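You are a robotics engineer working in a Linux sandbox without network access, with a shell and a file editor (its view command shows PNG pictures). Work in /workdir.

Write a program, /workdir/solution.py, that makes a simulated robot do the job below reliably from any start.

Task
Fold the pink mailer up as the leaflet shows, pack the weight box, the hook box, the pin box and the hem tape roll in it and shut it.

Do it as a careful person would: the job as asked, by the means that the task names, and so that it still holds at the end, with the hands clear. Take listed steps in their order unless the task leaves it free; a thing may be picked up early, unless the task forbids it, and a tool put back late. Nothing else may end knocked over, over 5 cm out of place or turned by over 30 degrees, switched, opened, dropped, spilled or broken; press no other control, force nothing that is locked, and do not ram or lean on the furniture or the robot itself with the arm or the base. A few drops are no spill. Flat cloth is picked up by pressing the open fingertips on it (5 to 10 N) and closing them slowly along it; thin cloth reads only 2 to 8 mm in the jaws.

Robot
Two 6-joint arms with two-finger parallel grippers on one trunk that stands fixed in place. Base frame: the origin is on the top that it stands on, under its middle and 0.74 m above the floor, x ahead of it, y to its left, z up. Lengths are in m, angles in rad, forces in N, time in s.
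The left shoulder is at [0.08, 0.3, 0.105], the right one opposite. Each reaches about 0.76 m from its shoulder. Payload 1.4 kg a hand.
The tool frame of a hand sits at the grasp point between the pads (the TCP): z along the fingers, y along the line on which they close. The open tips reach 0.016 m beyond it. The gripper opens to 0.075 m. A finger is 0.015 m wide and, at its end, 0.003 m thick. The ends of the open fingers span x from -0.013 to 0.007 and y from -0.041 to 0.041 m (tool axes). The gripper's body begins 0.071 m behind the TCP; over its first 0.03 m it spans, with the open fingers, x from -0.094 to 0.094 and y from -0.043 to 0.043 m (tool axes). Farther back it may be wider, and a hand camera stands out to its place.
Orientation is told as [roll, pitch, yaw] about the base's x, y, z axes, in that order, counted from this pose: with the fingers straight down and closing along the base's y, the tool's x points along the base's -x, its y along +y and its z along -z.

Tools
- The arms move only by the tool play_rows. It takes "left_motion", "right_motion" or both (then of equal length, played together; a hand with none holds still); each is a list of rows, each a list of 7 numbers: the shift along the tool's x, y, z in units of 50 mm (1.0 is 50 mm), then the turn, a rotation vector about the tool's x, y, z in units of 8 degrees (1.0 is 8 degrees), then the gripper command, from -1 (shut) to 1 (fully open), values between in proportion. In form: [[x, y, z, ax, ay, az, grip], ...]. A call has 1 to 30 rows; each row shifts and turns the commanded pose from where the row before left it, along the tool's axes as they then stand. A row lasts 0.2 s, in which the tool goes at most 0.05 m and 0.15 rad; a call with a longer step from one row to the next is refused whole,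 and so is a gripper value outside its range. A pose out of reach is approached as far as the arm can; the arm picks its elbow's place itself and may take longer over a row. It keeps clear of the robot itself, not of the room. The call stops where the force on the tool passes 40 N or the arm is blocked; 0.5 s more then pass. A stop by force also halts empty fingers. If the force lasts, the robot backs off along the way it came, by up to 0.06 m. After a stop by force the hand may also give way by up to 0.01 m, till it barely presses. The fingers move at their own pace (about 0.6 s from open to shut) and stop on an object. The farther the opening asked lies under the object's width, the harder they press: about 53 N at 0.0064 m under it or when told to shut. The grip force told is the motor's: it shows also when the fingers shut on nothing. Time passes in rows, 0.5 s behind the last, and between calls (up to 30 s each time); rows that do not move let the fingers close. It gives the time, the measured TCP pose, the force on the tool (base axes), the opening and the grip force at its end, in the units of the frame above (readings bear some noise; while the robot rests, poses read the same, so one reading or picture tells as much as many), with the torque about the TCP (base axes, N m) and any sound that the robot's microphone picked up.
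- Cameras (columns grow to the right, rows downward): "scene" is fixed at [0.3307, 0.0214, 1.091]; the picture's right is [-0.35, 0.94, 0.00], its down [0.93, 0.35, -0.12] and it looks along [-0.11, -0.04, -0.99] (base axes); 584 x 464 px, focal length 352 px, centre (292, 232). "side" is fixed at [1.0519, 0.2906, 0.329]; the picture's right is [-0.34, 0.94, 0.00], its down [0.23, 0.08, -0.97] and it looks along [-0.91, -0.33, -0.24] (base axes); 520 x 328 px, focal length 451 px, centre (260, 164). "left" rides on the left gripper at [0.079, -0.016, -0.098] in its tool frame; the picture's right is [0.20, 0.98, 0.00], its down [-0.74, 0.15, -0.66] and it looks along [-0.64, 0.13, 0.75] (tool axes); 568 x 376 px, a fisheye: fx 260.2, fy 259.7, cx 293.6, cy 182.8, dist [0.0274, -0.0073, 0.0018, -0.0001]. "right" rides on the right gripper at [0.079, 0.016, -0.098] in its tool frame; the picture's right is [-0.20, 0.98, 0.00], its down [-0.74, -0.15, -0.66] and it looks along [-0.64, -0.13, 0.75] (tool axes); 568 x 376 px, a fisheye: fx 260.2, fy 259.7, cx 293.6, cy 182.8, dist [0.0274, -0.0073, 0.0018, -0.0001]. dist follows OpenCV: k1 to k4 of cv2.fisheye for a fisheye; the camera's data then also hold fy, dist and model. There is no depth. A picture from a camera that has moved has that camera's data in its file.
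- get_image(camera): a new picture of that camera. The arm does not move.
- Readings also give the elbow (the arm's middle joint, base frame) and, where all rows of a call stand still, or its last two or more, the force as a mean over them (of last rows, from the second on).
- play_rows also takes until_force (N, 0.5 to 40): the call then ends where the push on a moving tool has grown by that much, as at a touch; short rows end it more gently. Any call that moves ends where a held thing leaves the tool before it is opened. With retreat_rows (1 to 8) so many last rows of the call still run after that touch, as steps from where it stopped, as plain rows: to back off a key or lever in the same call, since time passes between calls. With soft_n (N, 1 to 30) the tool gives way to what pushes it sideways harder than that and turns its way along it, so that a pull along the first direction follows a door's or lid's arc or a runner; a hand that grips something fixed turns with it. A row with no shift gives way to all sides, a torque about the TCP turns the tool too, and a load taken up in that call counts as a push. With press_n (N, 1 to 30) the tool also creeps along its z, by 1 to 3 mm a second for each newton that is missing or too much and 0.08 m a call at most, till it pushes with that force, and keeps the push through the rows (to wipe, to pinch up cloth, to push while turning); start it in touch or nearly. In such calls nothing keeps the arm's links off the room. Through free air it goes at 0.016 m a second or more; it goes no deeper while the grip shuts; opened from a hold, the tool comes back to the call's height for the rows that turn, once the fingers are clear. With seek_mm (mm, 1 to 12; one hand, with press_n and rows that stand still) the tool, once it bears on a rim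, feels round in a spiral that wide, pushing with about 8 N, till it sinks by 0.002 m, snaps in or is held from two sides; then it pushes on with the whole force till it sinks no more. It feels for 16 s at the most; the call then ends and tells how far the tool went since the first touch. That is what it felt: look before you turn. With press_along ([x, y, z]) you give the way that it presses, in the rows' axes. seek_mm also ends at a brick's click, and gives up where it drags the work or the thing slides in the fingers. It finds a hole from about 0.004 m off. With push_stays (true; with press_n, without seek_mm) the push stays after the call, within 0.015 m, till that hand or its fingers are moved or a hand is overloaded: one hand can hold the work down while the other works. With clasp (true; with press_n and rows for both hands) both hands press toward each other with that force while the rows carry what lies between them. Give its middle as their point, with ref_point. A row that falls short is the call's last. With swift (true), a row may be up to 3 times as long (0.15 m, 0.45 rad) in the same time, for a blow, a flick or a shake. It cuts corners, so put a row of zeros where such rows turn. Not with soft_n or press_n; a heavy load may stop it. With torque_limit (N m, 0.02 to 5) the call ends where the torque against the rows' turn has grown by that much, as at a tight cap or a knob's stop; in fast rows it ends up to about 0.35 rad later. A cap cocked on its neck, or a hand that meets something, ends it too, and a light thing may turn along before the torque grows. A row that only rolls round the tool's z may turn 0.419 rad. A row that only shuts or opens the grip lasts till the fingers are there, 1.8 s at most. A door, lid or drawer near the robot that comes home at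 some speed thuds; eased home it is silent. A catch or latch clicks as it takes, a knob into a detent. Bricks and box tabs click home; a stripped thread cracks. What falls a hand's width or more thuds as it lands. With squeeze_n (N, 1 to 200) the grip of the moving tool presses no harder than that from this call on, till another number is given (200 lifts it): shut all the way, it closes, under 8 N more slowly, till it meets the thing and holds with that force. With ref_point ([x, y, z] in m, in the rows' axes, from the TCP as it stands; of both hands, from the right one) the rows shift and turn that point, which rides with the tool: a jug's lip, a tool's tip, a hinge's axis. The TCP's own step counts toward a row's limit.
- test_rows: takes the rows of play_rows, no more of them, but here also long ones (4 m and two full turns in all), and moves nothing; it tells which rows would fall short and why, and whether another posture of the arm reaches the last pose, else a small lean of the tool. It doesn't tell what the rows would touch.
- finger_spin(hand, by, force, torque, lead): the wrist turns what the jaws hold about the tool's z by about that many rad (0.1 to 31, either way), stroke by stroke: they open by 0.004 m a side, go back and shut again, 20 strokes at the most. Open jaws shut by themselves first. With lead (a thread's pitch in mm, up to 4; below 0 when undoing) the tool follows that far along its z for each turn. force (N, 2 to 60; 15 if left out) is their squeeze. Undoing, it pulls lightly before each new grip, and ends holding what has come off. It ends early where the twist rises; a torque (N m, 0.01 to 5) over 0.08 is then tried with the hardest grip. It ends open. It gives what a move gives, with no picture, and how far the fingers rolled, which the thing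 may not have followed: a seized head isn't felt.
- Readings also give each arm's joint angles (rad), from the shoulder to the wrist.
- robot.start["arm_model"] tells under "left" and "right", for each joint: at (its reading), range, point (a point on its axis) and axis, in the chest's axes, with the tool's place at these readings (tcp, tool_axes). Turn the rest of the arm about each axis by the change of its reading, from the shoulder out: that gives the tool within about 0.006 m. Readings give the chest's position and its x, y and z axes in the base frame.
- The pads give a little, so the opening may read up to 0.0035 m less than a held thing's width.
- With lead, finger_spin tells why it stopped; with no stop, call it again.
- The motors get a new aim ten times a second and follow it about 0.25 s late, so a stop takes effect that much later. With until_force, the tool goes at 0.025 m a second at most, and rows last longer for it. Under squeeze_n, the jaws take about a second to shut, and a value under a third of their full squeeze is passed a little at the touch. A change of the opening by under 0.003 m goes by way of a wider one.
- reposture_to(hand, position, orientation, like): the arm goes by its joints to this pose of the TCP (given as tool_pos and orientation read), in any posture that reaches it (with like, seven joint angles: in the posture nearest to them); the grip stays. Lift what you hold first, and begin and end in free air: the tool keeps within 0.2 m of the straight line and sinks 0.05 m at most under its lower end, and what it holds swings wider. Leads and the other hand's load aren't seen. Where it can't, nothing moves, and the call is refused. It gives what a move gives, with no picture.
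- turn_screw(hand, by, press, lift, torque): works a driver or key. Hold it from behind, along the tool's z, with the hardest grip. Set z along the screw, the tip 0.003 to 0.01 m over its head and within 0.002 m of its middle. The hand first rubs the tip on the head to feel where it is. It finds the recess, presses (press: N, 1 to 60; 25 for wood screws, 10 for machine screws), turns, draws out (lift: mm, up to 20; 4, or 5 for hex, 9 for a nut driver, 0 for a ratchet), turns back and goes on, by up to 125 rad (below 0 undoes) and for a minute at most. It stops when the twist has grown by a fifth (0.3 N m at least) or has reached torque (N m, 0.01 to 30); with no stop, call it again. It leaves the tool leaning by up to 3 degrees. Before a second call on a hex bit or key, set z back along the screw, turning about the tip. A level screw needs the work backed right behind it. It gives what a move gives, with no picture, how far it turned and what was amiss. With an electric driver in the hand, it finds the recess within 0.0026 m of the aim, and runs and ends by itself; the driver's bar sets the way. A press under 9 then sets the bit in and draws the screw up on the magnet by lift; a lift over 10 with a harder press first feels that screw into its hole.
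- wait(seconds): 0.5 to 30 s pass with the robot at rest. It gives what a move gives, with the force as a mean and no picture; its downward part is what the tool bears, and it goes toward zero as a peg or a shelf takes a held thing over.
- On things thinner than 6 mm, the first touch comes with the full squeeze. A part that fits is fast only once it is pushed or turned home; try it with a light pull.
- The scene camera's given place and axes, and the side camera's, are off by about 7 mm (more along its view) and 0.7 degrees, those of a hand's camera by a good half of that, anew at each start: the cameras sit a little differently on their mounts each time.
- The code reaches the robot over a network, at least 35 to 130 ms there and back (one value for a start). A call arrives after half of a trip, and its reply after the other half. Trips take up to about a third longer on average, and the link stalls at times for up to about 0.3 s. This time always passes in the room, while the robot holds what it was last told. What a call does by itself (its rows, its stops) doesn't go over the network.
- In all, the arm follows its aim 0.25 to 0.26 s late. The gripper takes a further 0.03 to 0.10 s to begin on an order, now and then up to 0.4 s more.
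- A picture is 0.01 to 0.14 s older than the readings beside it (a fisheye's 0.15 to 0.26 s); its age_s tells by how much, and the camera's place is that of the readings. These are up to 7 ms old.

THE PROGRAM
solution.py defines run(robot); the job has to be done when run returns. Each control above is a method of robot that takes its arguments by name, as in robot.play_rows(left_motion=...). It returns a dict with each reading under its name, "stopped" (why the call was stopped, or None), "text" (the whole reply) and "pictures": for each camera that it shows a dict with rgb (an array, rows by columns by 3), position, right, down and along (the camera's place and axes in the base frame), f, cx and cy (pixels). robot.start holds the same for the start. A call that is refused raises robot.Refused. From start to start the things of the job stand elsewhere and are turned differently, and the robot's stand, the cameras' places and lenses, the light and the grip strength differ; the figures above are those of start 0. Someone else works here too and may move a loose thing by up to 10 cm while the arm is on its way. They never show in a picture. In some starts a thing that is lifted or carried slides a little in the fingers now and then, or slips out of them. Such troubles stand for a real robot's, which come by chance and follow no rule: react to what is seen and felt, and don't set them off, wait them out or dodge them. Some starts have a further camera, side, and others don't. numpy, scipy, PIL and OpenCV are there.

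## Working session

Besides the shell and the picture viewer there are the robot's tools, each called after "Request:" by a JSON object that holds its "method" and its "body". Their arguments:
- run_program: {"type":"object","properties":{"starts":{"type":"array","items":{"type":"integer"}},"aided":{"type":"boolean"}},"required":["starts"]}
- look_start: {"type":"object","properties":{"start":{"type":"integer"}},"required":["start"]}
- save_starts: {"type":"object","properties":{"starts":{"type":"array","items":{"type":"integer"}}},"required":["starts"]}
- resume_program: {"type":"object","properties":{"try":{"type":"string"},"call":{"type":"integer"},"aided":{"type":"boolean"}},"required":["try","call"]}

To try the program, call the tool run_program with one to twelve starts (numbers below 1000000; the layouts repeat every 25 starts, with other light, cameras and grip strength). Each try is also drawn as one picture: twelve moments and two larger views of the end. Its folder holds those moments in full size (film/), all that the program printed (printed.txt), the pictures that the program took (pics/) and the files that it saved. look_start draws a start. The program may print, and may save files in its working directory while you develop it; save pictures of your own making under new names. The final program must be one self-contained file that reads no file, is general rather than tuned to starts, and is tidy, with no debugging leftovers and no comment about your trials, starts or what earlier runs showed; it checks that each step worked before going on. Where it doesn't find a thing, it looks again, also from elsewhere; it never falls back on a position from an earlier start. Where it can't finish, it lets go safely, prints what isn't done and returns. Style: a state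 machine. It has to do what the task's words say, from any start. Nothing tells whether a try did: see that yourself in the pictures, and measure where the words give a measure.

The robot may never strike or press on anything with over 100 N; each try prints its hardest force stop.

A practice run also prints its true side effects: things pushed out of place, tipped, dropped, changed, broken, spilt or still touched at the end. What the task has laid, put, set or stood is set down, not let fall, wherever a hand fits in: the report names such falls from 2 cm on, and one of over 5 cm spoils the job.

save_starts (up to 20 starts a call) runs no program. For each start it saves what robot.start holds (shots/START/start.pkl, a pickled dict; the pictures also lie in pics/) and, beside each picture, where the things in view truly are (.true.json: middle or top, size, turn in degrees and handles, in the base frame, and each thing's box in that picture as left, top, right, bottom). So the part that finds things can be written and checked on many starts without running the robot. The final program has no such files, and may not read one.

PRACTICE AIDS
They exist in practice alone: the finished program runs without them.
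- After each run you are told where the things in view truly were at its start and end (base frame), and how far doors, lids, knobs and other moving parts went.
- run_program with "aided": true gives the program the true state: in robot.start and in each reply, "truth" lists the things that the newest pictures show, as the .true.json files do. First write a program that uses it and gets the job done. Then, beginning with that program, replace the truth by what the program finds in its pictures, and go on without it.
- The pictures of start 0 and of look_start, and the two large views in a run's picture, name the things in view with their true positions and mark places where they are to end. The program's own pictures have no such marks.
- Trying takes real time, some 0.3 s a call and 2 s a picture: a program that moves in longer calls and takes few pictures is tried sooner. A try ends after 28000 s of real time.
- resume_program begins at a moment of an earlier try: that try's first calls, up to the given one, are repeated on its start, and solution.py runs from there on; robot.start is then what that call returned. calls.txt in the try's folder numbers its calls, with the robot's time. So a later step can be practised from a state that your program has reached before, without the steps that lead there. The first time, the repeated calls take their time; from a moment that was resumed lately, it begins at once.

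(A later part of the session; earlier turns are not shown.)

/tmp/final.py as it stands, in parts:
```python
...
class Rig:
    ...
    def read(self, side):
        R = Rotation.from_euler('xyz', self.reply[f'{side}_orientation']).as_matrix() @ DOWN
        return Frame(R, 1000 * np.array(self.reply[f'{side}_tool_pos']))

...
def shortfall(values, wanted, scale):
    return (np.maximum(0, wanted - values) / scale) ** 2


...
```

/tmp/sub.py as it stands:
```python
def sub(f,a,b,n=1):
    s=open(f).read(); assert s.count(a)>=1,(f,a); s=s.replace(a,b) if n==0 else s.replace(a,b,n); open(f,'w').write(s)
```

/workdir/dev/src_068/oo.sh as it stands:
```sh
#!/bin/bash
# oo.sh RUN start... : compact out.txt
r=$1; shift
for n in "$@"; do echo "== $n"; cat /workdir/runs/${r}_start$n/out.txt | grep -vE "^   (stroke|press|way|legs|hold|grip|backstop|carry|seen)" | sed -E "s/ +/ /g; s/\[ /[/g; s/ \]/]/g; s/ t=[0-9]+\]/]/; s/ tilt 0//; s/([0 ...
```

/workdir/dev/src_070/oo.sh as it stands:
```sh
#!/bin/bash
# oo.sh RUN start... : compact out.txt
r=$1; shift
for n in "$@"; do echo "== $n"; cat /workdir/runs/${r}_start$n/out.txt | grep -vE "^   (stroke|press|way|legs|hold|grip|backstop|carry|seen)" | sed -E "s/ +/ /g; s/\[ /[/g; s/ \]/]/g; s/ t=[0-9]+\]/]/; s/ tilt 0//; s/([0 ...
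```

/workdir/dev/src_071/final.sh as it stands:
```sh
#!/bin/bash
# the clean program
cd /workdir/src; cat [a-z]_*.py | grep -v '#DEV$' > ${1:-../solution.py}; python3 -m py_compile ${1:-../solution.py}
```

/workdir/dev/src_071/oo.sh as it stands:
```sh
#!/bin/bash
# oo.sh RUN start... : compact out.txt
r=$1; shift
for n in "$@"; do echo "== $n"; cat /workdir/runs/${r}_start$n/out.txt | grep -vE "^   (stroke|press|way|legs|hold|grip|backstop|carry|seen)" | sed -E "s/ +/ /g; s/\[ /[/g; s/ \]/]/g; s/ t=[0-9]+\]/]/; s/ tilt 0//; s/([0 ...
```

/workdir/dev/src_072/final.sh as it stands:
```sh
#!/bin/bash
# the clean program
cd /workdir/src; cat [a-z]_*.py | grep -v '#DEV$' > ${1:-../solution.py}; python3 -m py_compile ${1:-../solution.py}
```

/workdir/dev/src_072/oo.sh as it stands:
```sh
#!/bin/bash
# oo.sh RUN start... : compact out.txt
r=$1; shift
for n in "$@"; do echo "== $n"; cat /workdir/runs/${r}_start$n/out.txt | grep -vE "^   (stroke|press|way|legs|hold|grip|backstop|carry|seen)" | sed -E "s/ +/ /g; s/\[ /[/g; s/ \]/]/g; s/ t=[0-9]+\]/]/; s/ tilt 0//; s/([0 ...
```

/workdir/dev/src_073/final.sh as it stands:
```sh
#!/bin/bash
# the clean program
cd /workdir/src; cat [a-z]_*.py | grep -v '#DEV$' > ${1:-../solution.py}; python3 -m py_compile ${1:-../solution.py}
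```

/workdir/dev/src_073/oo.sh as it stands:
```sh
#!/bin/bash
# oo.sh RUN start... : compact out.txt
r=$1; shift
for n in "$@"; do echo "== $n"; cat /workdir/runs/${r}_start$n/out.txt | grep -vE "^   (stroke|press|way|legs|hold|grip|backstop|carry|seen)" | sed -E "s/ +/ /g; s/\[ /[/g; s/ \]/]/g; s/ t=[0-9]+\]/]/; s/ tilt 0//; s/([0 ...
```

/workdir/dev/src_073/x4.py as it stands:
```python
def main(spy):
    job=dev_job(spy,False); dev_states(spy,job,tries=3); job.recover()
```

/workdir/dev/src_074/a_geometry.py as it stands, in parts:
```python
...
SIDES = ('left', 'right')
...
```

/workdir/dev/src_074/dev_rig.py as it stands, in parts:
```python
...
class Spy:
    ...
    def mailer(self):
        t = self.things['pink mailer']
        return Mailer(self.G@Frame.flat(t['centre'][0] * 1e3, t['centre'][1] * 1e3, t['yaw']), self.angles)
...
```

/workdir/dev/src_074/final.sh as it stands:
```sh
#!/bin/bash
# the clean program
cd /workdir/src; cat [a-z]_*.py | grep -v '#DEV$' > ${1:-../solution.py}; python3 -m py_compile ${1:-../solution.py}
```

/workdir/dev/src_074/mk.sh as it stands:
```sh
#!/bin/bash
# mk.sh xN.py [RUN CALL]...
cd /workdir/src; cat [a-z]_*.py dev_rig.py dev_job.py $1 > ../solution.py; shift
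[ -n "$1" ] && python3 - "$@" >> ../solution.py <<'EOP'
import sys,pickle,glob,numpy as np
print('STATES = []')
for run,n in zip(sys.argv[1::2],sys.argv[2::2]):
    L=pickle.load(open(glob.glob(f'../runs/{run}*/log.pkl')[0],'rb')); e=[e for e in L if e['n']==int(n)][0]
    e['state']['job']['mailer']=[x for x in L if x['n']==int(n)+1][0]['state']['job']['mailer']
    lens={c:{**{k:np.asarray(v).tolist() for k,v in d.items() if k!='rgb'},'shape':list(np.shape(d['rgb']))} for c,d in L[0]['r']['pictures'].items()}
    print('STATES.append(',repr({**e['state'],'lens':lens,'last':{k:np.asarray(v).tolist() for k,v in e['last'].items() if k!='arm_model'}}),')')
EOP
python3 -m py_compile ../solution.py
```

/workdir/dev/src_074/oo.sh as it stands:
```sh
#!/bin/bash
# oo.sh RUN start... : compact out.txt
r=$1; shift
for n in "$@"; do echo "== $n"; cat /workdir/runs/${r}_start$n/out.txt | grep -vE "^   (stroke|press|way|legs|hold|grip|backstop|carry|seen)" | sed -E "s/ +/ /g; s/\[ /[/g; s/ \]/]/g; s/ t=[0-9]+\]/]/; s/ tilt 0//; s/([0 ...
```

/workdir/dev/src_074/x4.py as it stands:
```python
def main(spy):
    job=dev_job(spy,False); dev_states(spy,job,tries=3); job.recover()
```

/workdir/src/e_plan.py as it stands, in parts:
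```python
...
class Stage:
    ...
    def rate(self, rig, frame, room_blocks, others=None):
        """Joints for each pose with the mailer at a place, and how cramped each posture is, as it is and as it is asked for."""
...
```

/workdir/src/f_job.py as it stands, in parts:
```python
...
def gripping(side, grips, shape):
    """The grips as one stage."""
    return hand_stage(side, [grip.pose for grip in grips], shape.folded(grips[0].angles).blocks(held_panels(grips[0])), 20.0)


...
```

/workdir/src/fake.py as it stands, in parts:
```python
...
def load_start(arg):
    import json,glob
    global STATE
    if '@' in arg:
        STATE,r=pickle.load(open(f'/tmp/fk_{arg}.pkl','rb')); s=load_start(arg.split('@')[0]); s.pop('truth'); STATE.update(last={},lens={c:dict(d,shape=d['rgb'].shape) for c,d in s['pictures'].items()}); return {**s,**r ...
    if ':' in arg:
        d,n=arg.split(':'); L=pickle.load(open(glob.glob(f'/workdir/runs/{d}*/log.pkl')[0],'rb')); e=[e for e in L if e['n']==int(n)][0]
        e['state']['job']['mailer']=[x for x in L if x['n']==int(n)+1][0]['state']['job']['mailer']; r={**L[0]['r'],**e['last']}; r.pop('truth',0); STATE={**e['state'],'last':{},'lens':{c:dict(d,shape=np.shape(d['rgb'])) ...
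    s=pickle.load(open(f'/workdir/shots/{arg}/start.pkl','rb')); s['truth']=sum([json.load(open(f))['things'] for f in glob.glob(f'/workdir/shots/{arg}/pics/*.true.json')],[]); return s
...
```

```bash
cd /workdir/src; W=900 ./oo.sh 074 134 137 | grep -E "^==|back wall|left back ear" | cut -c1-700; for n in 115 128; do sed -n '/pack the hem/,/fingers missed/p' ../runs/074_start$n/out.txt | cut -c1-200; done
```

```text
== 134
back wall @96 | st 255 [295 -35] 170 [145,73] | [105] [188,-145] 46 fw=103 | [114] [296,-45] 169 fw=90 | [122] [296,-45] 169 fw=82
back wall @132 | st 127 [155 -135] 230 [72,41] | [167] [161,-135] -121 bw=72 rlw=11
left back ear @243 | st 62 [230 -115] 285 [52,0] | [256] [231,-117] -75 tilt 1 lbe=88
== 137
back wall @94 | st 76 [195 -75] 245 [30,24] | [103] [197,-142] 43 fw=103 | [112] [226,-13] 157 fw=92 | [121] [227,-12] 157 fw=102 | [129] [206,-85] -115 fw=92 | [145] [205,-85] -115 bw=74 lid=-23
left back ear @217 | st 66 [210 -115] 285 [53,1] | [254] {lbe: -74} [219,-121] -76 lbe=92
left back ear @254 | st 29 [214 -118] 284 [28,1]
pack the hem tape roll
   @ 14 340 569
   grip hem tape roll 3.0 12>82 c-98
   grip hem tape roll 3.0 12>82 c-98
    spot 342 hem tape roll left [24.3 19.5] 0.47 tilt 1 [-388.  147.    5.]
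   seen [-4.5 -0.1  0. ] 0 0.47
   carry 68 [50, 59, 45, 45, 45, 59, 59, 59, 73, 87, 101, 115, 115, 115, 115, 101, 101, 101, 90]
   in ['pack', 'transfer', 'transfer', 'pick_up']
  the fingers missed the hem tape roll
pack the hem tape roll
   @ 14 352 591
    spot 354 hem tape roll left [-3.4 -2.7] 0.5 tilt 0 [-387.  109.    5.]
   grip hem tape roll 3.0 12>82 c-98
   grip hem tape roll 3.0 12>82 c-98
   seen [ 2.2 -2.4  0. ] 0 0.48
   carry 64 [50, 45, 45, 45, 45, 45, 45, 45, 59, 73, 87, 101, 101, 101, 101, 101, 101, 90]
  [361 t=612] {'riw': -10, 'rwt': 10, 'lwt': 10} [289, -51] -86.0 tilt 0 
    spot 364 hem tape roll left [ 3.4 -2.8] 0.34 tilt 0 [ 39. -24.   3.]
set the box between the arms
   @ 15 364 617
Traceback (most recent call last):
  File "solution.py", line 2546, in run
    main(spy)
    ~~~~^^^^^
  File "solution.py", line 2626, in main
    job=dev_job(spy,False); dev_states(spy,job,tries=3); job.recover()
                            ~~~~~~~~~~^^^^^^^^^^^^^^^^^
  File "solution.py", line 2622, in dev_states
    left=work_through(job,states[:until],tries); print('LEFT',[s.name for s in left][:1])
  File "solution.py", line 2464, in work_through
    state.act()
    ~~~~~~~~~^^
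  File "solution.py", line 2618, in act
    try: a()
         ~^^
  File "solution.py", line 2272, in move_to_finish
    closing = [tuck_stages(later, 'right')] * (self.angle('tuck flap') < 35) + [shut_stages(later.folded(CREASED), 'right')]
              ~~~~~~~~~~~~~~~~~~~~~~~~~~~~~~^~~~~~~~~~~~~~~~~~~~~~~~~~~~~~~~
TypeError: can't multiply sequence by non-int of type 'numpy.bool'

pack the hem tape roll
   @ 14 383 604
   grip hem tape roll 1.0 12>82 c-98
   grip hem tape roll 1.0 12>82 c-98
    spot 385 hem tape roll left [-1.2  6.5] 0.46 tilt 0 [-324. -126.    5.]
   seen [-5.7  1.9  0. ] 0 0.46
   carry 36 [50, 45, 45, 45, 45, 45, 59, 73, 87, 101, 101, 101, 101, 87, 87, 90]
   in ['pack', 'transfer', 'transfer', 'pick_up']
  the fingers missed the hem tape roll
pack the hem tape roll
   @ 14 396 626
    spot 398 hem tape roll left [0.5 7.2] 0.33 tilt 0 [-327.  -55.    5.]
   grip hem tape roll 1.0 12>82 c-98
   grip hem tape roll 1.0 12>82 c-98
    spot 400 hem tape roll left [-2.4  5.4] 0.48 tilt 0 [-327.  -55.    5.]
   seen [ 2.5 -2.3  0. ] 0 0.48
   carry 32 [50, 45, 45, 45, 45, 45, 59, 87, 101, 101, 101, 87, 87, 87, 90]
    spot 408 hem tape roll left [ 0.2 -4.4] 0.43 tilt 0 [ 35. -24.   3.]
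set the box between the arms
   @ 15 408 651
Traceback (most recent call last):
  File "solution.py", line 2546, in run
    main(spy)
    ~~~~^^^^^
  File "solution.py", line 2626, in main
    job=dev_job(spy,False); dev_states(spy,job,tries=3); job.recover()
                            ~~~~~~~~~~^^^^^^^^^^^^^^^^^
  File "solution.py", line 2622, in dev_states
    left=work_through(job,states[:until],tries); print('LEFT',[s.name for s in left][:1])
  File "solution.py", line 2464, in work_through
    state.act()
    ~~~~~~~~~^^
  File "solution.py", line 2618, in act
    try: a()
         ~^^
  File "solution.py", line 2272, in move_to_finish
    closing = [tuck_stages(later, 'right')] * (self.angle('tuck flap') < 35) + [shut_stages(later.folded(CREASED), 'right')]
              ~~~~~~~~~~~~~~~~~~~~~~~~~~~~~~^~~~~~~~~~~~~~~~~~~~~~~~~~~~~~~~
TypeError: can't multiply sequence by non-int of type 'numpy.bool'
```

```bash
cd /workdir/src; sed -i "s/\[x for x in L if x\['n'\]==int(n)+1\]\[0\]/[x for x in L if x['n']<=int(n)+1][-1]/" mk.sh fake.py; ./mk.sh x4.py 074_start118 399; tail -2 ../runs/074_start118/calls.txt
```

```text
398 621.7 s play_rows
399 621.8 s get_image
```

Request:
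{"method": "resume_program", "body": {"try": "074_start118", "call": 399, "aided": true}}

```text
start 118: the program ran to its end; ended at 874 s after 203 calls; force stops 0; side effects: none; picture: runs/076_start118/film.png
truly, at the start (base frame, m): pink mailer middle [0.092, -0.106, 0.002], turned 45.0 degrees; weight box middle [0.344, 0.152, 0.014], turned -26.0 degrees; pink mailer inside top [0.089, -0.103, 0.003], turned 45.0 degrees; hook box middle [0.432, 0.101, 0.015], turned -33.0 degrees; pin box middle [0.383, 0.219, 0.014], turned -28.0 degrees; hem tape roll middle [0.472, 0.169, 0.015], turned -30.0 degrees; bobbin cover middle [0.481, 0.403, 0.018], turned 45.0 degrees; thread guide post middle [0.431, 0.445, 0.027], turned 45.0 degrees; notions order tray middle [0.408, 0.16, 0.005], turned -30.0 degrees; bobbin case middle [0.544, 0.332, 0.007], turned 45.0 degrees; pin rack middle [0.484, 0.442, 0.009], turned 45.0 degrees; spool felt middle [0.528, 0.45, 0.015], turned 45.0 degrees; spool pin middle [0.481, 0.495, 0.051], turned 45.0 degrees; wound bobbin middle [0.594, 0.382, 0.006], turned 45.0 degrees; hem guide middle [0.629, 0.31, 0.008], turned 45.0 degrees; pink mailer right front ear middle [0.247, -0.086, 0.002], turned to -0.0 degrees (shut 90.0, open 0.0)
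truly, at the end (base frame, m): pink mailer middle [0.252, 0.004, 0.002], turned -116.0 degrees; weight box middle [0.297, 0.022, 0.012], turned -118.0 degrees; pink mailer inside top [0.255, 0.003, 0.003], turned -116.0 degrees; hook box middle [0.256, -0.055, 0.013], turned -123.0 degrees; pin box middle [0.239, 0.044, 0.012], turned -118.0 degrees; hem tape roll middle [0.208, -0.018, 0.013], turned -139.0 degrees; pink mailer left wall top middle [0.294, 0.09, 0.067], turned to 90.2 degrees (shut 90.0, open 0.0); notions order tray middle [0.408, 0.161, 0.005], turned -31.0 degrees; thread guide post middle [0.431, 0.445, 0.027], turned 45.0 degrees; pink mailer left front ear middle [0.26, 0.106, 0.035], turned to 89.5 degrees (shut 90.0, open 0.0); pink mailer left outer wall middle [0.295, 0.093, 0.034], turned to 89.6 degrees (shut 90.0, open 0.0); pink mailer left lid wing middle [0.29, 0.083, 0.04], turned to 89.1 degrees (shut 90.0, open 0.0); pink mailer left inner wall middle [0.292, 0.086, 0.035], turned to 89.1 degrees (shut 90.0, open 0.0); bobbin cover middle [0.481, 0.403, 0.018], turned 45.0 degrees; pink mailer left back ear middle [0.325, 0.075, 0.032], turned to 89.6 degrees (shut 90.0, open 0.0); pink mailer right back ear middle [0.241, -0.096, 0.032], turned to 89.6 degrees (shut 90.0, open 0.0)
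truly, parts that move: pink mailer right front ear turns from 90 (shut) to 0 (open) degrees: -0 at the start, -68.7 to 163.5 on the way, 89.7 at the end; pink mailer right outer wall turns from 90 (shut) to 0 (open) degrees: 0 at the start, 0 to 90.4 on the way, 89.7 at the end; pink mailer right wall top turns from 90 (shut) to 0 (open) degrees: 0 at the start, 0 to 98.8 on the way, 80.1 at the end; pink mailer right inner wall turns from 90 (shut) to 0 (open) degrees: 0 at the start, 0 to 112.3 on the way, 99.2 at the end; pink mailer right back ear turns from 90 (shut) to 0 (open) degrees: 0 at the start, 0 to 159.2 on the way, 89.6 at the end; pink mailer front wall turns from 90 (shut) to 0 (open) degrees: 0 at the start, 0 to 158.2 on the way, 85.8 at the end; pink mailer back wall turns from 90 (shut) to 0 (open) degrees: -0 at the start, -0.3 to 129.6 on the way, 91.2 at the end; pink mailer right lid wing turns from 90 (shut) to 0 (open) degrees: 0 at the start, 0 to 148.1 on the way, 89.1 at the end
```

```bash
cd /workdir/src; W=420 ./oo.sh 076 118 | tail -60
```

```text
== 118
 |[stopped,text,t,left_tool_pos,left_orientation,left_wrist_force,left_ft_torque,left_finger_gap,left_gripper_force,left_joint angles,left_elbow,right_tool_pos,right_orientation,right_wrist_force,right_ft_torque,right_finger_gap,right_gripper_force,right_joint angles,right_elbow,chest position,chest axes,taken,truth,pictures,arm_model]
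pack the hem tape roll @399
set the box between the arms @399 | st 46 [275 -20] 270 [0,0] | handle [0.0,20.0,40] | [411] OFF [3 -2] -0 [268,-24] -91 | [415] OFF [3 -3] -0 [268,-24] -91 
fold the right lid wing @415 | ! 419 stopped in row 7 (left hand): the held thing left the tool; the commanded pose is now the measured one [stopped in row 7 (left hand): the held thing left the tool; the commanded pose is now the measured one] | [424] [264,-25] -91 lid=-8 tf=13 | [446] OFF [4 -1] 0 {rlw: 15,} [258,-22] -94 rlw=14 | [454] [250,-19] -96 rlw=72 | [462] [250,-19] -96 rlw=122 | [472] {rlw: 17,} [245,-22]
fold the left lid wing @472 | [476] {rlw: 16,} [244,-22] -92 lid=-22 | [487] {rlw: 15,} [230,-20] -93 lid=-12 tf=12 | [491] [227,-20] -94 lid=-7 | [501] {rlw: 16,llw: 18} [212,-20] -92 lid=-11 llw=14 | [509] {rlw: 16,} [189,-24] -92 tilt 1 lid=-22 tf=22 llw=69 | [517] {rlw: 16,} [187,-24] -93 tilt 1 llw=120 | [527] {rlw: 17,} [186,-23] -93 tilt 1 llw=80
fold the tuck flap @527 | handier {left: 1524.0,right: 169.0} | [544] {rlw: 18,} [185,-21] -92 lid=6 tf=48
shut the lid @544 | handier {left: 3156.0,right: 894.0} | st 25 [275 0] 240 [13] | handle [198.0,66.0,41] | [549] [185,-21] -92 lwt=90 liw=89 | [569] [263,0] -120 lid=42 tf=76 llw=87 rlw=88 | [590] [252,4] -116 lid=91 tf=89 |LEFT [] | [590] END [252,4] -116 fw=86 bw=91 lid=91 tf=89 lfe=90 lbe=90 low=90 lwt=90 liw=89 llw=89 rfe=90 rbe=90 row=90 rwt=80 riw=99 rlw=89 | [(weig,[-36,33,12],0),(hook,[51,29,13],0),(pin ,[-3
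```

```bash
cd /workdir/src; cp -r /workdir/src /workdir/dev/src_077; ./final.sh /tmp/final.py; python3 /tmp/chk.py /tmp/final.py | grep -v 'unused local'; awk 'length>130' /tmp/final.py | head; wc /tmp/final.py
```

```text
unused [] []
stored only set()
self. unknown set()
        return (shortfall(robot, 28, 3) + shortfall(tray, 14 + 18 * passing, 2.5 + 2 * (packing or passing)) + shortfall(inside, 0, 2)
            rated = [[gripping(side, grips, self.shape).rate(self.rig, frame, self.room)[1] for frame in (self.mailer.frame, goal)]
  2483  15447 128394 /tmp/final.py
```

```bash
cd /workdir/src; grep -n 'shortfall(tray, 14' *.py; grep -n 'rated = \[\[gripping' *.py; grep -n -B3 -A3 'shortfall(tray, 14' e_plan.py;  grep -n -B3 -A3 'rated = \[\[gripping' f_job.py g_job.py; cat /workdir/runs/076_start118/out.txt | tail -30 | cut -c1-300
```

```text
g_job.py:197:        return (shortfall(robot, 28, 3) + shortfall(tray, 14 + 18 * passing, 2.5 + 2 * (packing or passing)) + shortfall(inside, 0, 2)
g_job.py:606:            rated = [[gripping(side, grips, self.shape).rate(self.rig, frame, self.room)[1] for frame in (self.mailer.frame, goal)]
g_job.py-603-    def handle(self, goal):
g_job.py-604-        """The grips on that wall of the folded box by which it is best slid to a goal."""
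g_job.py-605-        def cost(grips, handicap):
g_job.py:606:            rated = [[gripping(side, grips, self.shape).rate(self.rig, frame, self.room)[1] for frame in (self.mailer.frame, goal)]
g_job.py-607-                     for side in SIDES]
g_job.py-608-            return np.sum(rated, 1).min() + handicap - REGRIP * bool(self.hold and self.hold[1] in grips)
g_job.py-609-
  [527 t=763] {'liw': -10, 'rlw': 17, 'lwt': 10, 'llw': 11} [186, -23] -93.0 tilt 1 llw=80
fold the tuck flap
   @ 18 527 763
  [531 t=767] {'liw': -10, 'rlw': 18, 'lwt': 10, 'llw': 12} [187, -23] -93.0 tilt 0 
   handier {'left': 1524.0, 'right': 169.0}
   stroke right 169 0 0 0 0 26 3 4 130 0 7 45>92 c-98 | 47>72 c-78 | 55>56 c-62 | 70>46 c-51 | 87>42 c-47 | 90>42 c-47 | 74>44 c-50
  [536 t=778] {'rlw': 18, 'llw': 11, 'riw': -10, 'rwt': 10} [187, -23] -93.0 tilt 0 
  [544 t=795] {'rlw': 18, 'riw': -10, 'rwt': 9} [185, -21] -92.0 tilt 0 lid=6 tf=48
shut the lid
   @ 19 544 795
   handier {'left': 3156.0, 'right': 894.0}
   station 7 25 [275.   0.] 240 [13]
   handle [198.0, 66.0, 41.0]
   way 13
   legs 1.0 [('right', '30>173 c2', [-50.0, -67.0, 36.0], 6)]
  [549 t=808] {'riw': -10, 'rwt': 10} [185, -21] -92.0 tilt 0 lwt=90 liw=89
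  [554 t=813] {'riw': -10} [185, -20] -92.0 tilt 0 
  [558 t=816] {'riw': -10} [263, -1] -120.0 tilt 0 
  [562 t=820] {'rwt': 9} [263, 0] -120.0 tilt 0 
   stroke right 13 2 1 1 1 1 1 1 1 1 1 1 1 24>60 c-119 | 26>40 c-116 | 30>24 c-111 | 32>19 c-110 | 38>11 c-107 | 43>6 c-104 | 29>26 c-112 | 25>46 c-117 | 24>53 c-118 | 24>60 c-119
  [565 t=825] {'rlw': 15, 'riw': -10, 'rwt': 10} [263, 0] -120.0 tilt 0 
  [569 t=829] {'rlw': 10, 'llw': -9, 'riw': -10, 'rwt': 9} [263, 0] -120.0 tilt 0 lid=42 tf=76 llw=87 rlw=88
   backstop 36 0 35 60>-119 c115 | 60>-119 c134
  [572 t=833] {'rlw': 10, 'llw': -10} [263, -1] -120.0 tilt 0 
  [590 t=860] {'rlw': 9, 'riw': -10, 'rwt': 9} [252, 4] -116.0 tilt 0 lid=91 tf=89
LEFT []
  [590 t=860] END [252, 4] -116.0 tilt 0 fw=86 bw=91 lid=91 tf=89 lfe=90 lbe=90 low=90 lwt=90 liw=89 llw=89 rfe=90 rbe=90 row=90 rwt=80 riw=99 rlw=89
     [('weig', [-36, 33, 12], 0), ('hook', [51, 29, 13], 0), ('pin ', [-30, -29, 12], 0), ('hem ', [39, -30, 13], 0)]
  [597 t=868] {'llw': -16, 'rwt': 9} [252, 4] -116.0 tilt 0 
  [602 t=874] {'llw': -17} [252, 4] -116.0 tilt 0 
```

```bash
cd /workdir/src; sed -n 195,199p g_job.py; python3 - <<'E'
import sys
sys.path.insert(0,'/tmp')
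from sub import sub
sub('g_job.py',"""            rated = [[gripping(side, grips, self.shape).rate(self.rig, frame, self.room)[1] for frame in (self.mailer.frame, goal)]
                     for side in SIDES]""","""            frames = self.mailer.frame, goal
            rated = [[gripping(side, grips, self.shape).rate(self.rig, frame, self.room)[1] for frame in frames]
                     for side in SIDES]""")
E
```

```text
        lane = np.linalg.norm((centres + turned(vec(-137, 110, 0)) - BASE['left']), axis=1) if packing else np.inf
        handle = np.linalg.norm(centres + turned(vec(0, -HALF_WIDTH, 0)), axis=1)
        return (shortfall(robot, 28, 3) + shortfall(tray, 14 + 18 * passing, 2.5 + 2 * (packing or passing)) + shortfall(inside, 0, 2)
                + shortfall(lane, 410, 14) + shortfall(handle, 145, 5))
```

```bash
cd /workdir/src; python3 - <<'E'
import sys
sys.path.insert(0,'/tmp')
from sub import sub
sub('g_job.py',"""        return (shortfall(robot, 28, 3) + shortfall(tray, 14 + 18 * passing, 2.5 + 2 * (packing or passing)) + shortfall(inside, 0, 2)
                + shortfall(lane, 410, 14) + shortfall(handle, 145, 5))""","""        return (shortfall(robot, 28, 3) + shortfall(tray, 14 + 18 * passing, 2.5 + 2 * (packing or passing))
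                + shortfall(inside, 0, 2) + shortfall(lane, 410, 14) + shortfall(handle, 145, 5))""")
E
./final.sh; ./final.sh /tmp/final.py; python3 /tmp/chk.py /tmp/final.py | grep -v 'unused local'; awk 'length>130' /tmp/final.py | head; cmp /tmp/final.py /workdir/solution.py; grep -n -i 'DEV\|truth\|debug' /workdir/solution.py | head; python3 -c "import ast;ast.parse(open('/workdir/solution.py').read())"
```

```text
unused [] []
stored only set()
self. unknown set()
```

Request:
{"method": "run_program", "body": {"starts": [140,141,142,143,144,145,146,147,148,149,150,151]}}

```text
start 140: the program ran to its end; ended at 886 s after 584 calls; force stops 1, the hardest at 40 N; side effects: none; picture: runs/077_start140/film.png
truly, at the start (base frame, m): pink mailer middle [0.163, -0.035, 0.002], turned 45.0 degrees; weight box middle [0.32, 0.342, 0.014], turned -31.0 degrees; pink mailer inside top [0.16, -0.033, 0.003], turned 45.0 degrees; hook box middle [0.403, 0.283, 0.015], turned -38.0 degrees; pin box middle [0.364, 0.405, 0.014], turned -33.0 degrees; hem tape roll middle [0.448, 0.348, 0.015], turned -35.0 degrees; notions order tray middle [0.384, 0.344, 0.005], turned -35.0 degrees; pink mailer right inner wall middle [0.306, 0.108, 0.002], turned to 0.0 degrees (shut 90.0, open 0.0); bobbin cover middle [0.552, 0.474, 0.018], turned 45.0 degrees; thread guide post middle [0.502, 0.516, 0.027], turned 45.0 degrees; pink mailer right wall top middle [0.281, 0.083, 0.002], turned to 0.0 degrees (shut 90.0, open 0.0); bobbin case middle [0.615, 0.403, 0.007], turned 45.0 degrees; pink mailer front wall middle [0.231, -0.103, 0.002], turned to 0.0 degrees (shut 90.0, open 0.0); pin rack middle [0.555, 0.513, 0.009], turned 45.0 degrees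; pink mailer right back ear middle [0.183, 0.119, 0.002], turned to 0.0 degrees (shut 90.0, open 0.0); pink mailer right outer wall middle [0.255, 0.057, 0.002], turned to 0.0 degrees (shut 90.0, open 0.0)
truly, at the end (base frame, m): pink mailer middle [0.222, -0.057, 0.002], turned -90.0 degrees; weight box middle [0.257, -0.014, 0.012], turned -85.0 degrees; pink mailer inside top [0.226, -0.057, 0.003], turned -90.0 degrees; hook box middle [0.257, -0.101, 0.013], turned -94.0 degrees; pin box middle [0.202, -0.025, 0.012], turned -90.0 degrees; hem tape roll middle [0.202, -0.094, 0.013], turned -118.0 degrees; notions order tray middle [0.384, 0.344, 0.005], turned -35.0 degrees; pink mailer right wall top middle [0.222, -0.153, 0.067], turned to 80.7 degrees (shut 90.0, open 0.0); pink mailer right back ear middle [0.257, -0.153, 0.032], turned to 89.6 degrees (shut 90.0, open 0.0); pink mailer right outer wall middle [0.222, -0.156, 0.034], turned to 89.6 degrees (shut 90.0, open 0.0); pink mailer right lid wing middle [0.222, -0.145, 0.04], turned to 89.1 degrees (shut 90.0, open 0.0); pink mailer right inner wall middle [0.222, -0.149, 0.036], turned to 98.6 degrees (shut 90.0, open 0.0); pink mailer right front ear middle [0.185, -0.153, 0.035], turned to 89.5 degrees (shut 90.0, open 0.0); pink mailer back wall middle [0.286, -0.057, 0.034], turned to 91.1 degrees (shut 90.0, open 0.0); pink mailer lid middle [0.222, -0.057, 0.064], turned to 91.0 degrees (shut 90.0, open 0.0); pink mailer left wall top middle [0.222, 0.038, 0.067], turned to 81.2 degrees (shut 90.0, open 0.0)
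truly, parts that move: pink mailer right inner wall turns from 90 (shut) to 0 (open) degrees: 0 at the start, 0 to 110.9 on the way, 98.6 at the end; pink mailer right wall top turns from 90 (shut) to 0 (open) degrees: 0 at the start, 0 to 99.4 on the way, 80.7 at the end; pink mailer front wall turns from 90 (shut) to 0 (open) degrees: 0 at the start, 0 to 158.8 on the way, 86 at the end; pink mailer right back ear turns from 90 (shut) to 0 (open) degrees: 0 at the start, -3.5 to 144.2 on the way, 89.6 at the end; pink mailer right outer wall turns from 90 (shut) to 0 (open) degrees: 0 at the start, 0 to 90.4 on the way, 89.6 at the end; pink mailer back wall turns from 90 (shut) to 0 (open) degrees: -0 at the start, -0.1 to 136.3 on the way, 91.1 at the end; pink mailer left outer wall turns from 90 (shut) to 0 (open) degrees: 0 at the start, -0.1 to 90.4 on the way, 89.6 at the end; pink mailer left front ear turns from 90 (shut) to 0 (open) degrees: -0 at the start, -70.6 to 155.2 on the way, 89.5 at the end
survey the table
fold up the front wall
fold up the back wall
fold in the right front ear
fold in the right back ear
fold in the left front ear
  the arm was held up: stopped in row 12 (left hand): the force on the tool passed its limit at 40 N (the readings are from after the stop); the commanded pose is now the measured one
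fold in the left front ear
fold in the left back ear
roll in the left wall
roll in the right wall
set the box near the tray
pack the weight box
pack the hook box
push the first two boxes back
pack the pin box
pack the hem tape roll
set the box between the arms
fold the right lid wing
fold the left lid wing
fold the tuck flap
shut the lid
The mailer is packed and shut.

start 141: the program ran to its end; ended at 881 s after 556 calls; force stops 0; side effects: none; picture: runs/077_start141/film.png
truly, at the start (base frame, m): pink mailer middle [0.14, 0.09, 0.002], turned 90.0 degrees; weight box middle [0.229, 0.624, 0.014], turned -172.0 degrees; pink mailer inside top [0.136, 0.09, 0.003], turned 90.0 degrees; hook box middle [0.128, 0.617, 0.015], turned -179.0 degrees; pin box middle [0.234, 0.546, 0.014], turned -174.0 degrees; hem tape roll middle [0.133, 0.538, 0.015], turned -176.0 degrees; pink mailer right front ear middle [0.235, 0.214, 0.002], turned to -0.0 degrees (shut 90.0, open 0.0); pink mailer right inner wall middle [0.14, 0.292, 0.002], turned to 0.0 degrees (shut 90.0, open 0.0); pink mailer right wall top middle [0.14, 0.257, 0.002], turned to 0.0 degrees (shut 90.0, open 0.0); pink mailer front wall middle [0.236, 0.09, 0.002], turned to 0.0 degrees (shut 90.0, open 0.0); pink mailer right outer wall middle [0.14, 0.221, 0.002], turned to 0.0 degrees (shut 90.0, open 0.0); pink mailer left front ear middle [0.235, -0.034, 0.002], turned to -0.0 degrees (shut 90.0, open 0.0); pink mailer left inner wall middle [0.14, -0.112, 0.002], turned to 0.0 degrees (shut 90.0, open 0.0); pink mailer left wall top middle [0.14, -0.077, 0.002], turned to 0.0 degrees (shut 90.0, open 0.0); notions order tray middle [0.181, 0.581, 0.005], turned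 -176.0 degrees; pink mailer right back ear middle [0.045, 0.214, 0.002], turned to 0.0 degrees (shut 90.0, open 0.0)
truly, at the end (base frame, m): pink mailer middle [0.196, -0.057, 0.002], turned -92.0 degrees; weight box middle [0.234, -0.015, 0.012], turned 92.0 degrees; pink mailer inside top [0.2, -0.057, 0.003], turned -92.0 degrees; hook box middle [0.231, -0.102, 0.013], turned -94.0 degrees; pin box middle [0.172, -0.026, 0.012], turned 87.0 degrees; hem tape roll middle [0.166, -0.096, 0.013], turned 100.0 degrees; pink mailer right wall top middle [0.193, -0.152, 0.067], turned to 80.3 degrees (shut 90.0, open 0.0); pink mailer right back ear middle [0.227, -0.153, 0.032], turned to 89.6 degrees (shut 90.0, open 0.0); pink mailer right outer wall middle [0.192, -0.155, 0.034], turned to 89.7 degrees (shut 90.0, open 0.0); pink mailer right inner wall middle [0.193, -0.148, 0.036], turned to 99.0 degrees (shut 90.0, open 0.0); pink mailer right front ear middle [0.154, -0.151, 0.036], turned to 89.5 degrees (shut 90.0, open 0.0); pink mailer back wall middle [0.26, -0.059, 0.034], turned to 91.1 degrees (shut 90.0, open 0.0); pink mailer lid middle [0.197, -0.057, 0.064], turned to 91.0 degrees (shut 90.0, open 0.0); pink mailer left wall top middle [0.2, 0.038, 0.067], turned to 80.9 degrees (shut 90.0, open 0.0); pink mailer left outer wall middle [0.2, 0.041, 0.034], turned to 89.6 degrees (shut 90.0, open 0.0); pink mailer left inner wall middle [0.2, 0.034, 0.036], turned to 98.4 degrees (shut 90.0, open 0.0)
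truly, parts that move: pink mailer right front ear turns from 90 (shut) to 0 (open) degrees: -0 at the start, -73 to 159.7 on the way, 89.5 at the end; pink mailer right inner wall turns from 90 (shut) to 0 (open) degrees: 0 at the start, 0 to 110.9 on the way, 99 at the end; pink mailer right wall top turns from 90 (shut) to 0 (open) degrees: 0 at the start, 0 to 98.7 on the way, 80.3 at the end; pink mailer front wall turns from 90 (shut) to 0 (open) degrees: 0 at the start, 0 to 159.5 on the way, 84.1 at the end; pink mailer right outer wall turns from 90 (shut) to 0 (open) degrees: 0 at the start, 0 to 90.4 on the way, 89.7 at the end; pink mailer left front ear turns from 90 (shut) to 0 (open) degrees: -0 at the start, -73 to 158.2 on the way, 89.5 at the end; pink mailer left inner wall turns from 90 (shut) to 0 (open) degrees: 0 at the start, 0 to 111.3 on the way, 98.4 at the end; pink mailer left wall top turns from 90 (shut) to 0 (open) degrees: 0 at the start, 0 to 98.4 on the way, 80.9 at the end
survey the table
fold up the front wall
fold up the back wall
fold in the right front ear
fold in the right back ear
fold in the left front ear
fold in the left back ear
roll in the left wall
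roll in the right wall
set the box near the tray
pack the weight box
pack the hook box
push the first two boxes back
pack the pin box
pack the hem tape roll
set the box between the arms
fold the right lid wing
fold the left lid wing
fold the tuck flap
shut the lid
The mailer is packed and shut.

start 142: the program ran to its end; ended at 921 s after 607 calls; force stops 0; side effects: none; picture: runs/077_start142/film.png
truly, at the start (base frame, m): pink mailer middle [0.092, -0.106, 0.002], turned 45.0 degrees; weight box middle [0.353, 0.305, 0.014], turned -128.0 degrees; pink mailer inside top [0.089, -0.103, 0.003], turned 45.0 degrees; hook box middle [0.284, 0.23, 0.015], turned -135.0 degrees; pin box middle [0.411, 0.253, 0.014], turned -130.0 degrees; hem tape roll middle [0.343, 0.177, 0.015], turned -132.0 degrees; notions order tray middle [0.347, 0.241, 0.005], turned -132.0 degrees; bobbin cover middle [0.481, 0.403, 0.018], turned 45.0 degrees; thread guide post middle [0.431, 0.445, 0.027], turned 45.0 degrees; bobbin case middle [0.544, 0.332, 0.007], turned 45.0 degrees; pin rack middle [0.484, 0.442, 0.009], turned 45.0 degrees; spool felt middle [0.528, 0.45, 0.015], turned 45.0 degrees; spool pin middle [0.481, 0.495, 0.051], turned 45.0 degrees; wound bobbin middle [0.594, 0.382, 0.006], turned 45.0 degrees; hem guide middle [0.629, 0.31, 0.008], turned 45.0 degrees; pink mailer right front ear middle [0.247, -0.086, 0.002], turned to -0.0 degrees (shut 90.0, open 0.0)
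truly, at the end (base frame, m): pink mailer middle [0.232, 0.004, 0.002], turned -90.0 degrees; weight box middle [0.269, 0.043, 0.012], turned 89.0 degrees; pink mailer inside top [0.236, 0.004, 0.003], turned -90.0 degrees; hook box middle [0.269, -0.046, 0.013], turned 87.0 degrees; pin box middle [0.212, 0.035, 0.012], turned -92.0 degrees; hem tape roll middle [0.214, -0.038, 0.013], turned -12.0 degrees; notions order tray middle [0.347, 0.241, 0.005], turned -132.0 degrees; thread guide post middle [0.431, 0.445, 0.027], turned 45.0 degrees; pink mailer left wall top middle [0.232, 0.099, 0.067], turned to 82.4 degrees (shut 90.0, open 0.0); pink mailer right wall top middle [0.233, -0.092, 0.067], turned to 81.1 degrees (shut 90.0, open 0.0); pink mailer left back ear middle [0.267, 0.099, 0.032], turned to 89.6 degrees (shut 90.0, open 0.0); bobbin cover middle [0.481, 0.403, 0.018], turned 45.0 degrees; pink mailer right back ear middle [0.267, -0.091, 0.032], turned to 89.6 degrees (shut 90.0, open 0.0); pink mailer left outer wall middle [0.232, 0.102, 0.034], turned to 89.6 degrees (shut 90.0, open 0.0); pink mailer left lid wing middle [0.231, 0.091, 0.043], turned to 89.0 degrees (shut 90.0, open 0.0); pink mailer left inner wall middle [0.232, 0.095, 0.035], turned to 96.9 degrees (shut 90.0, open 0.0)
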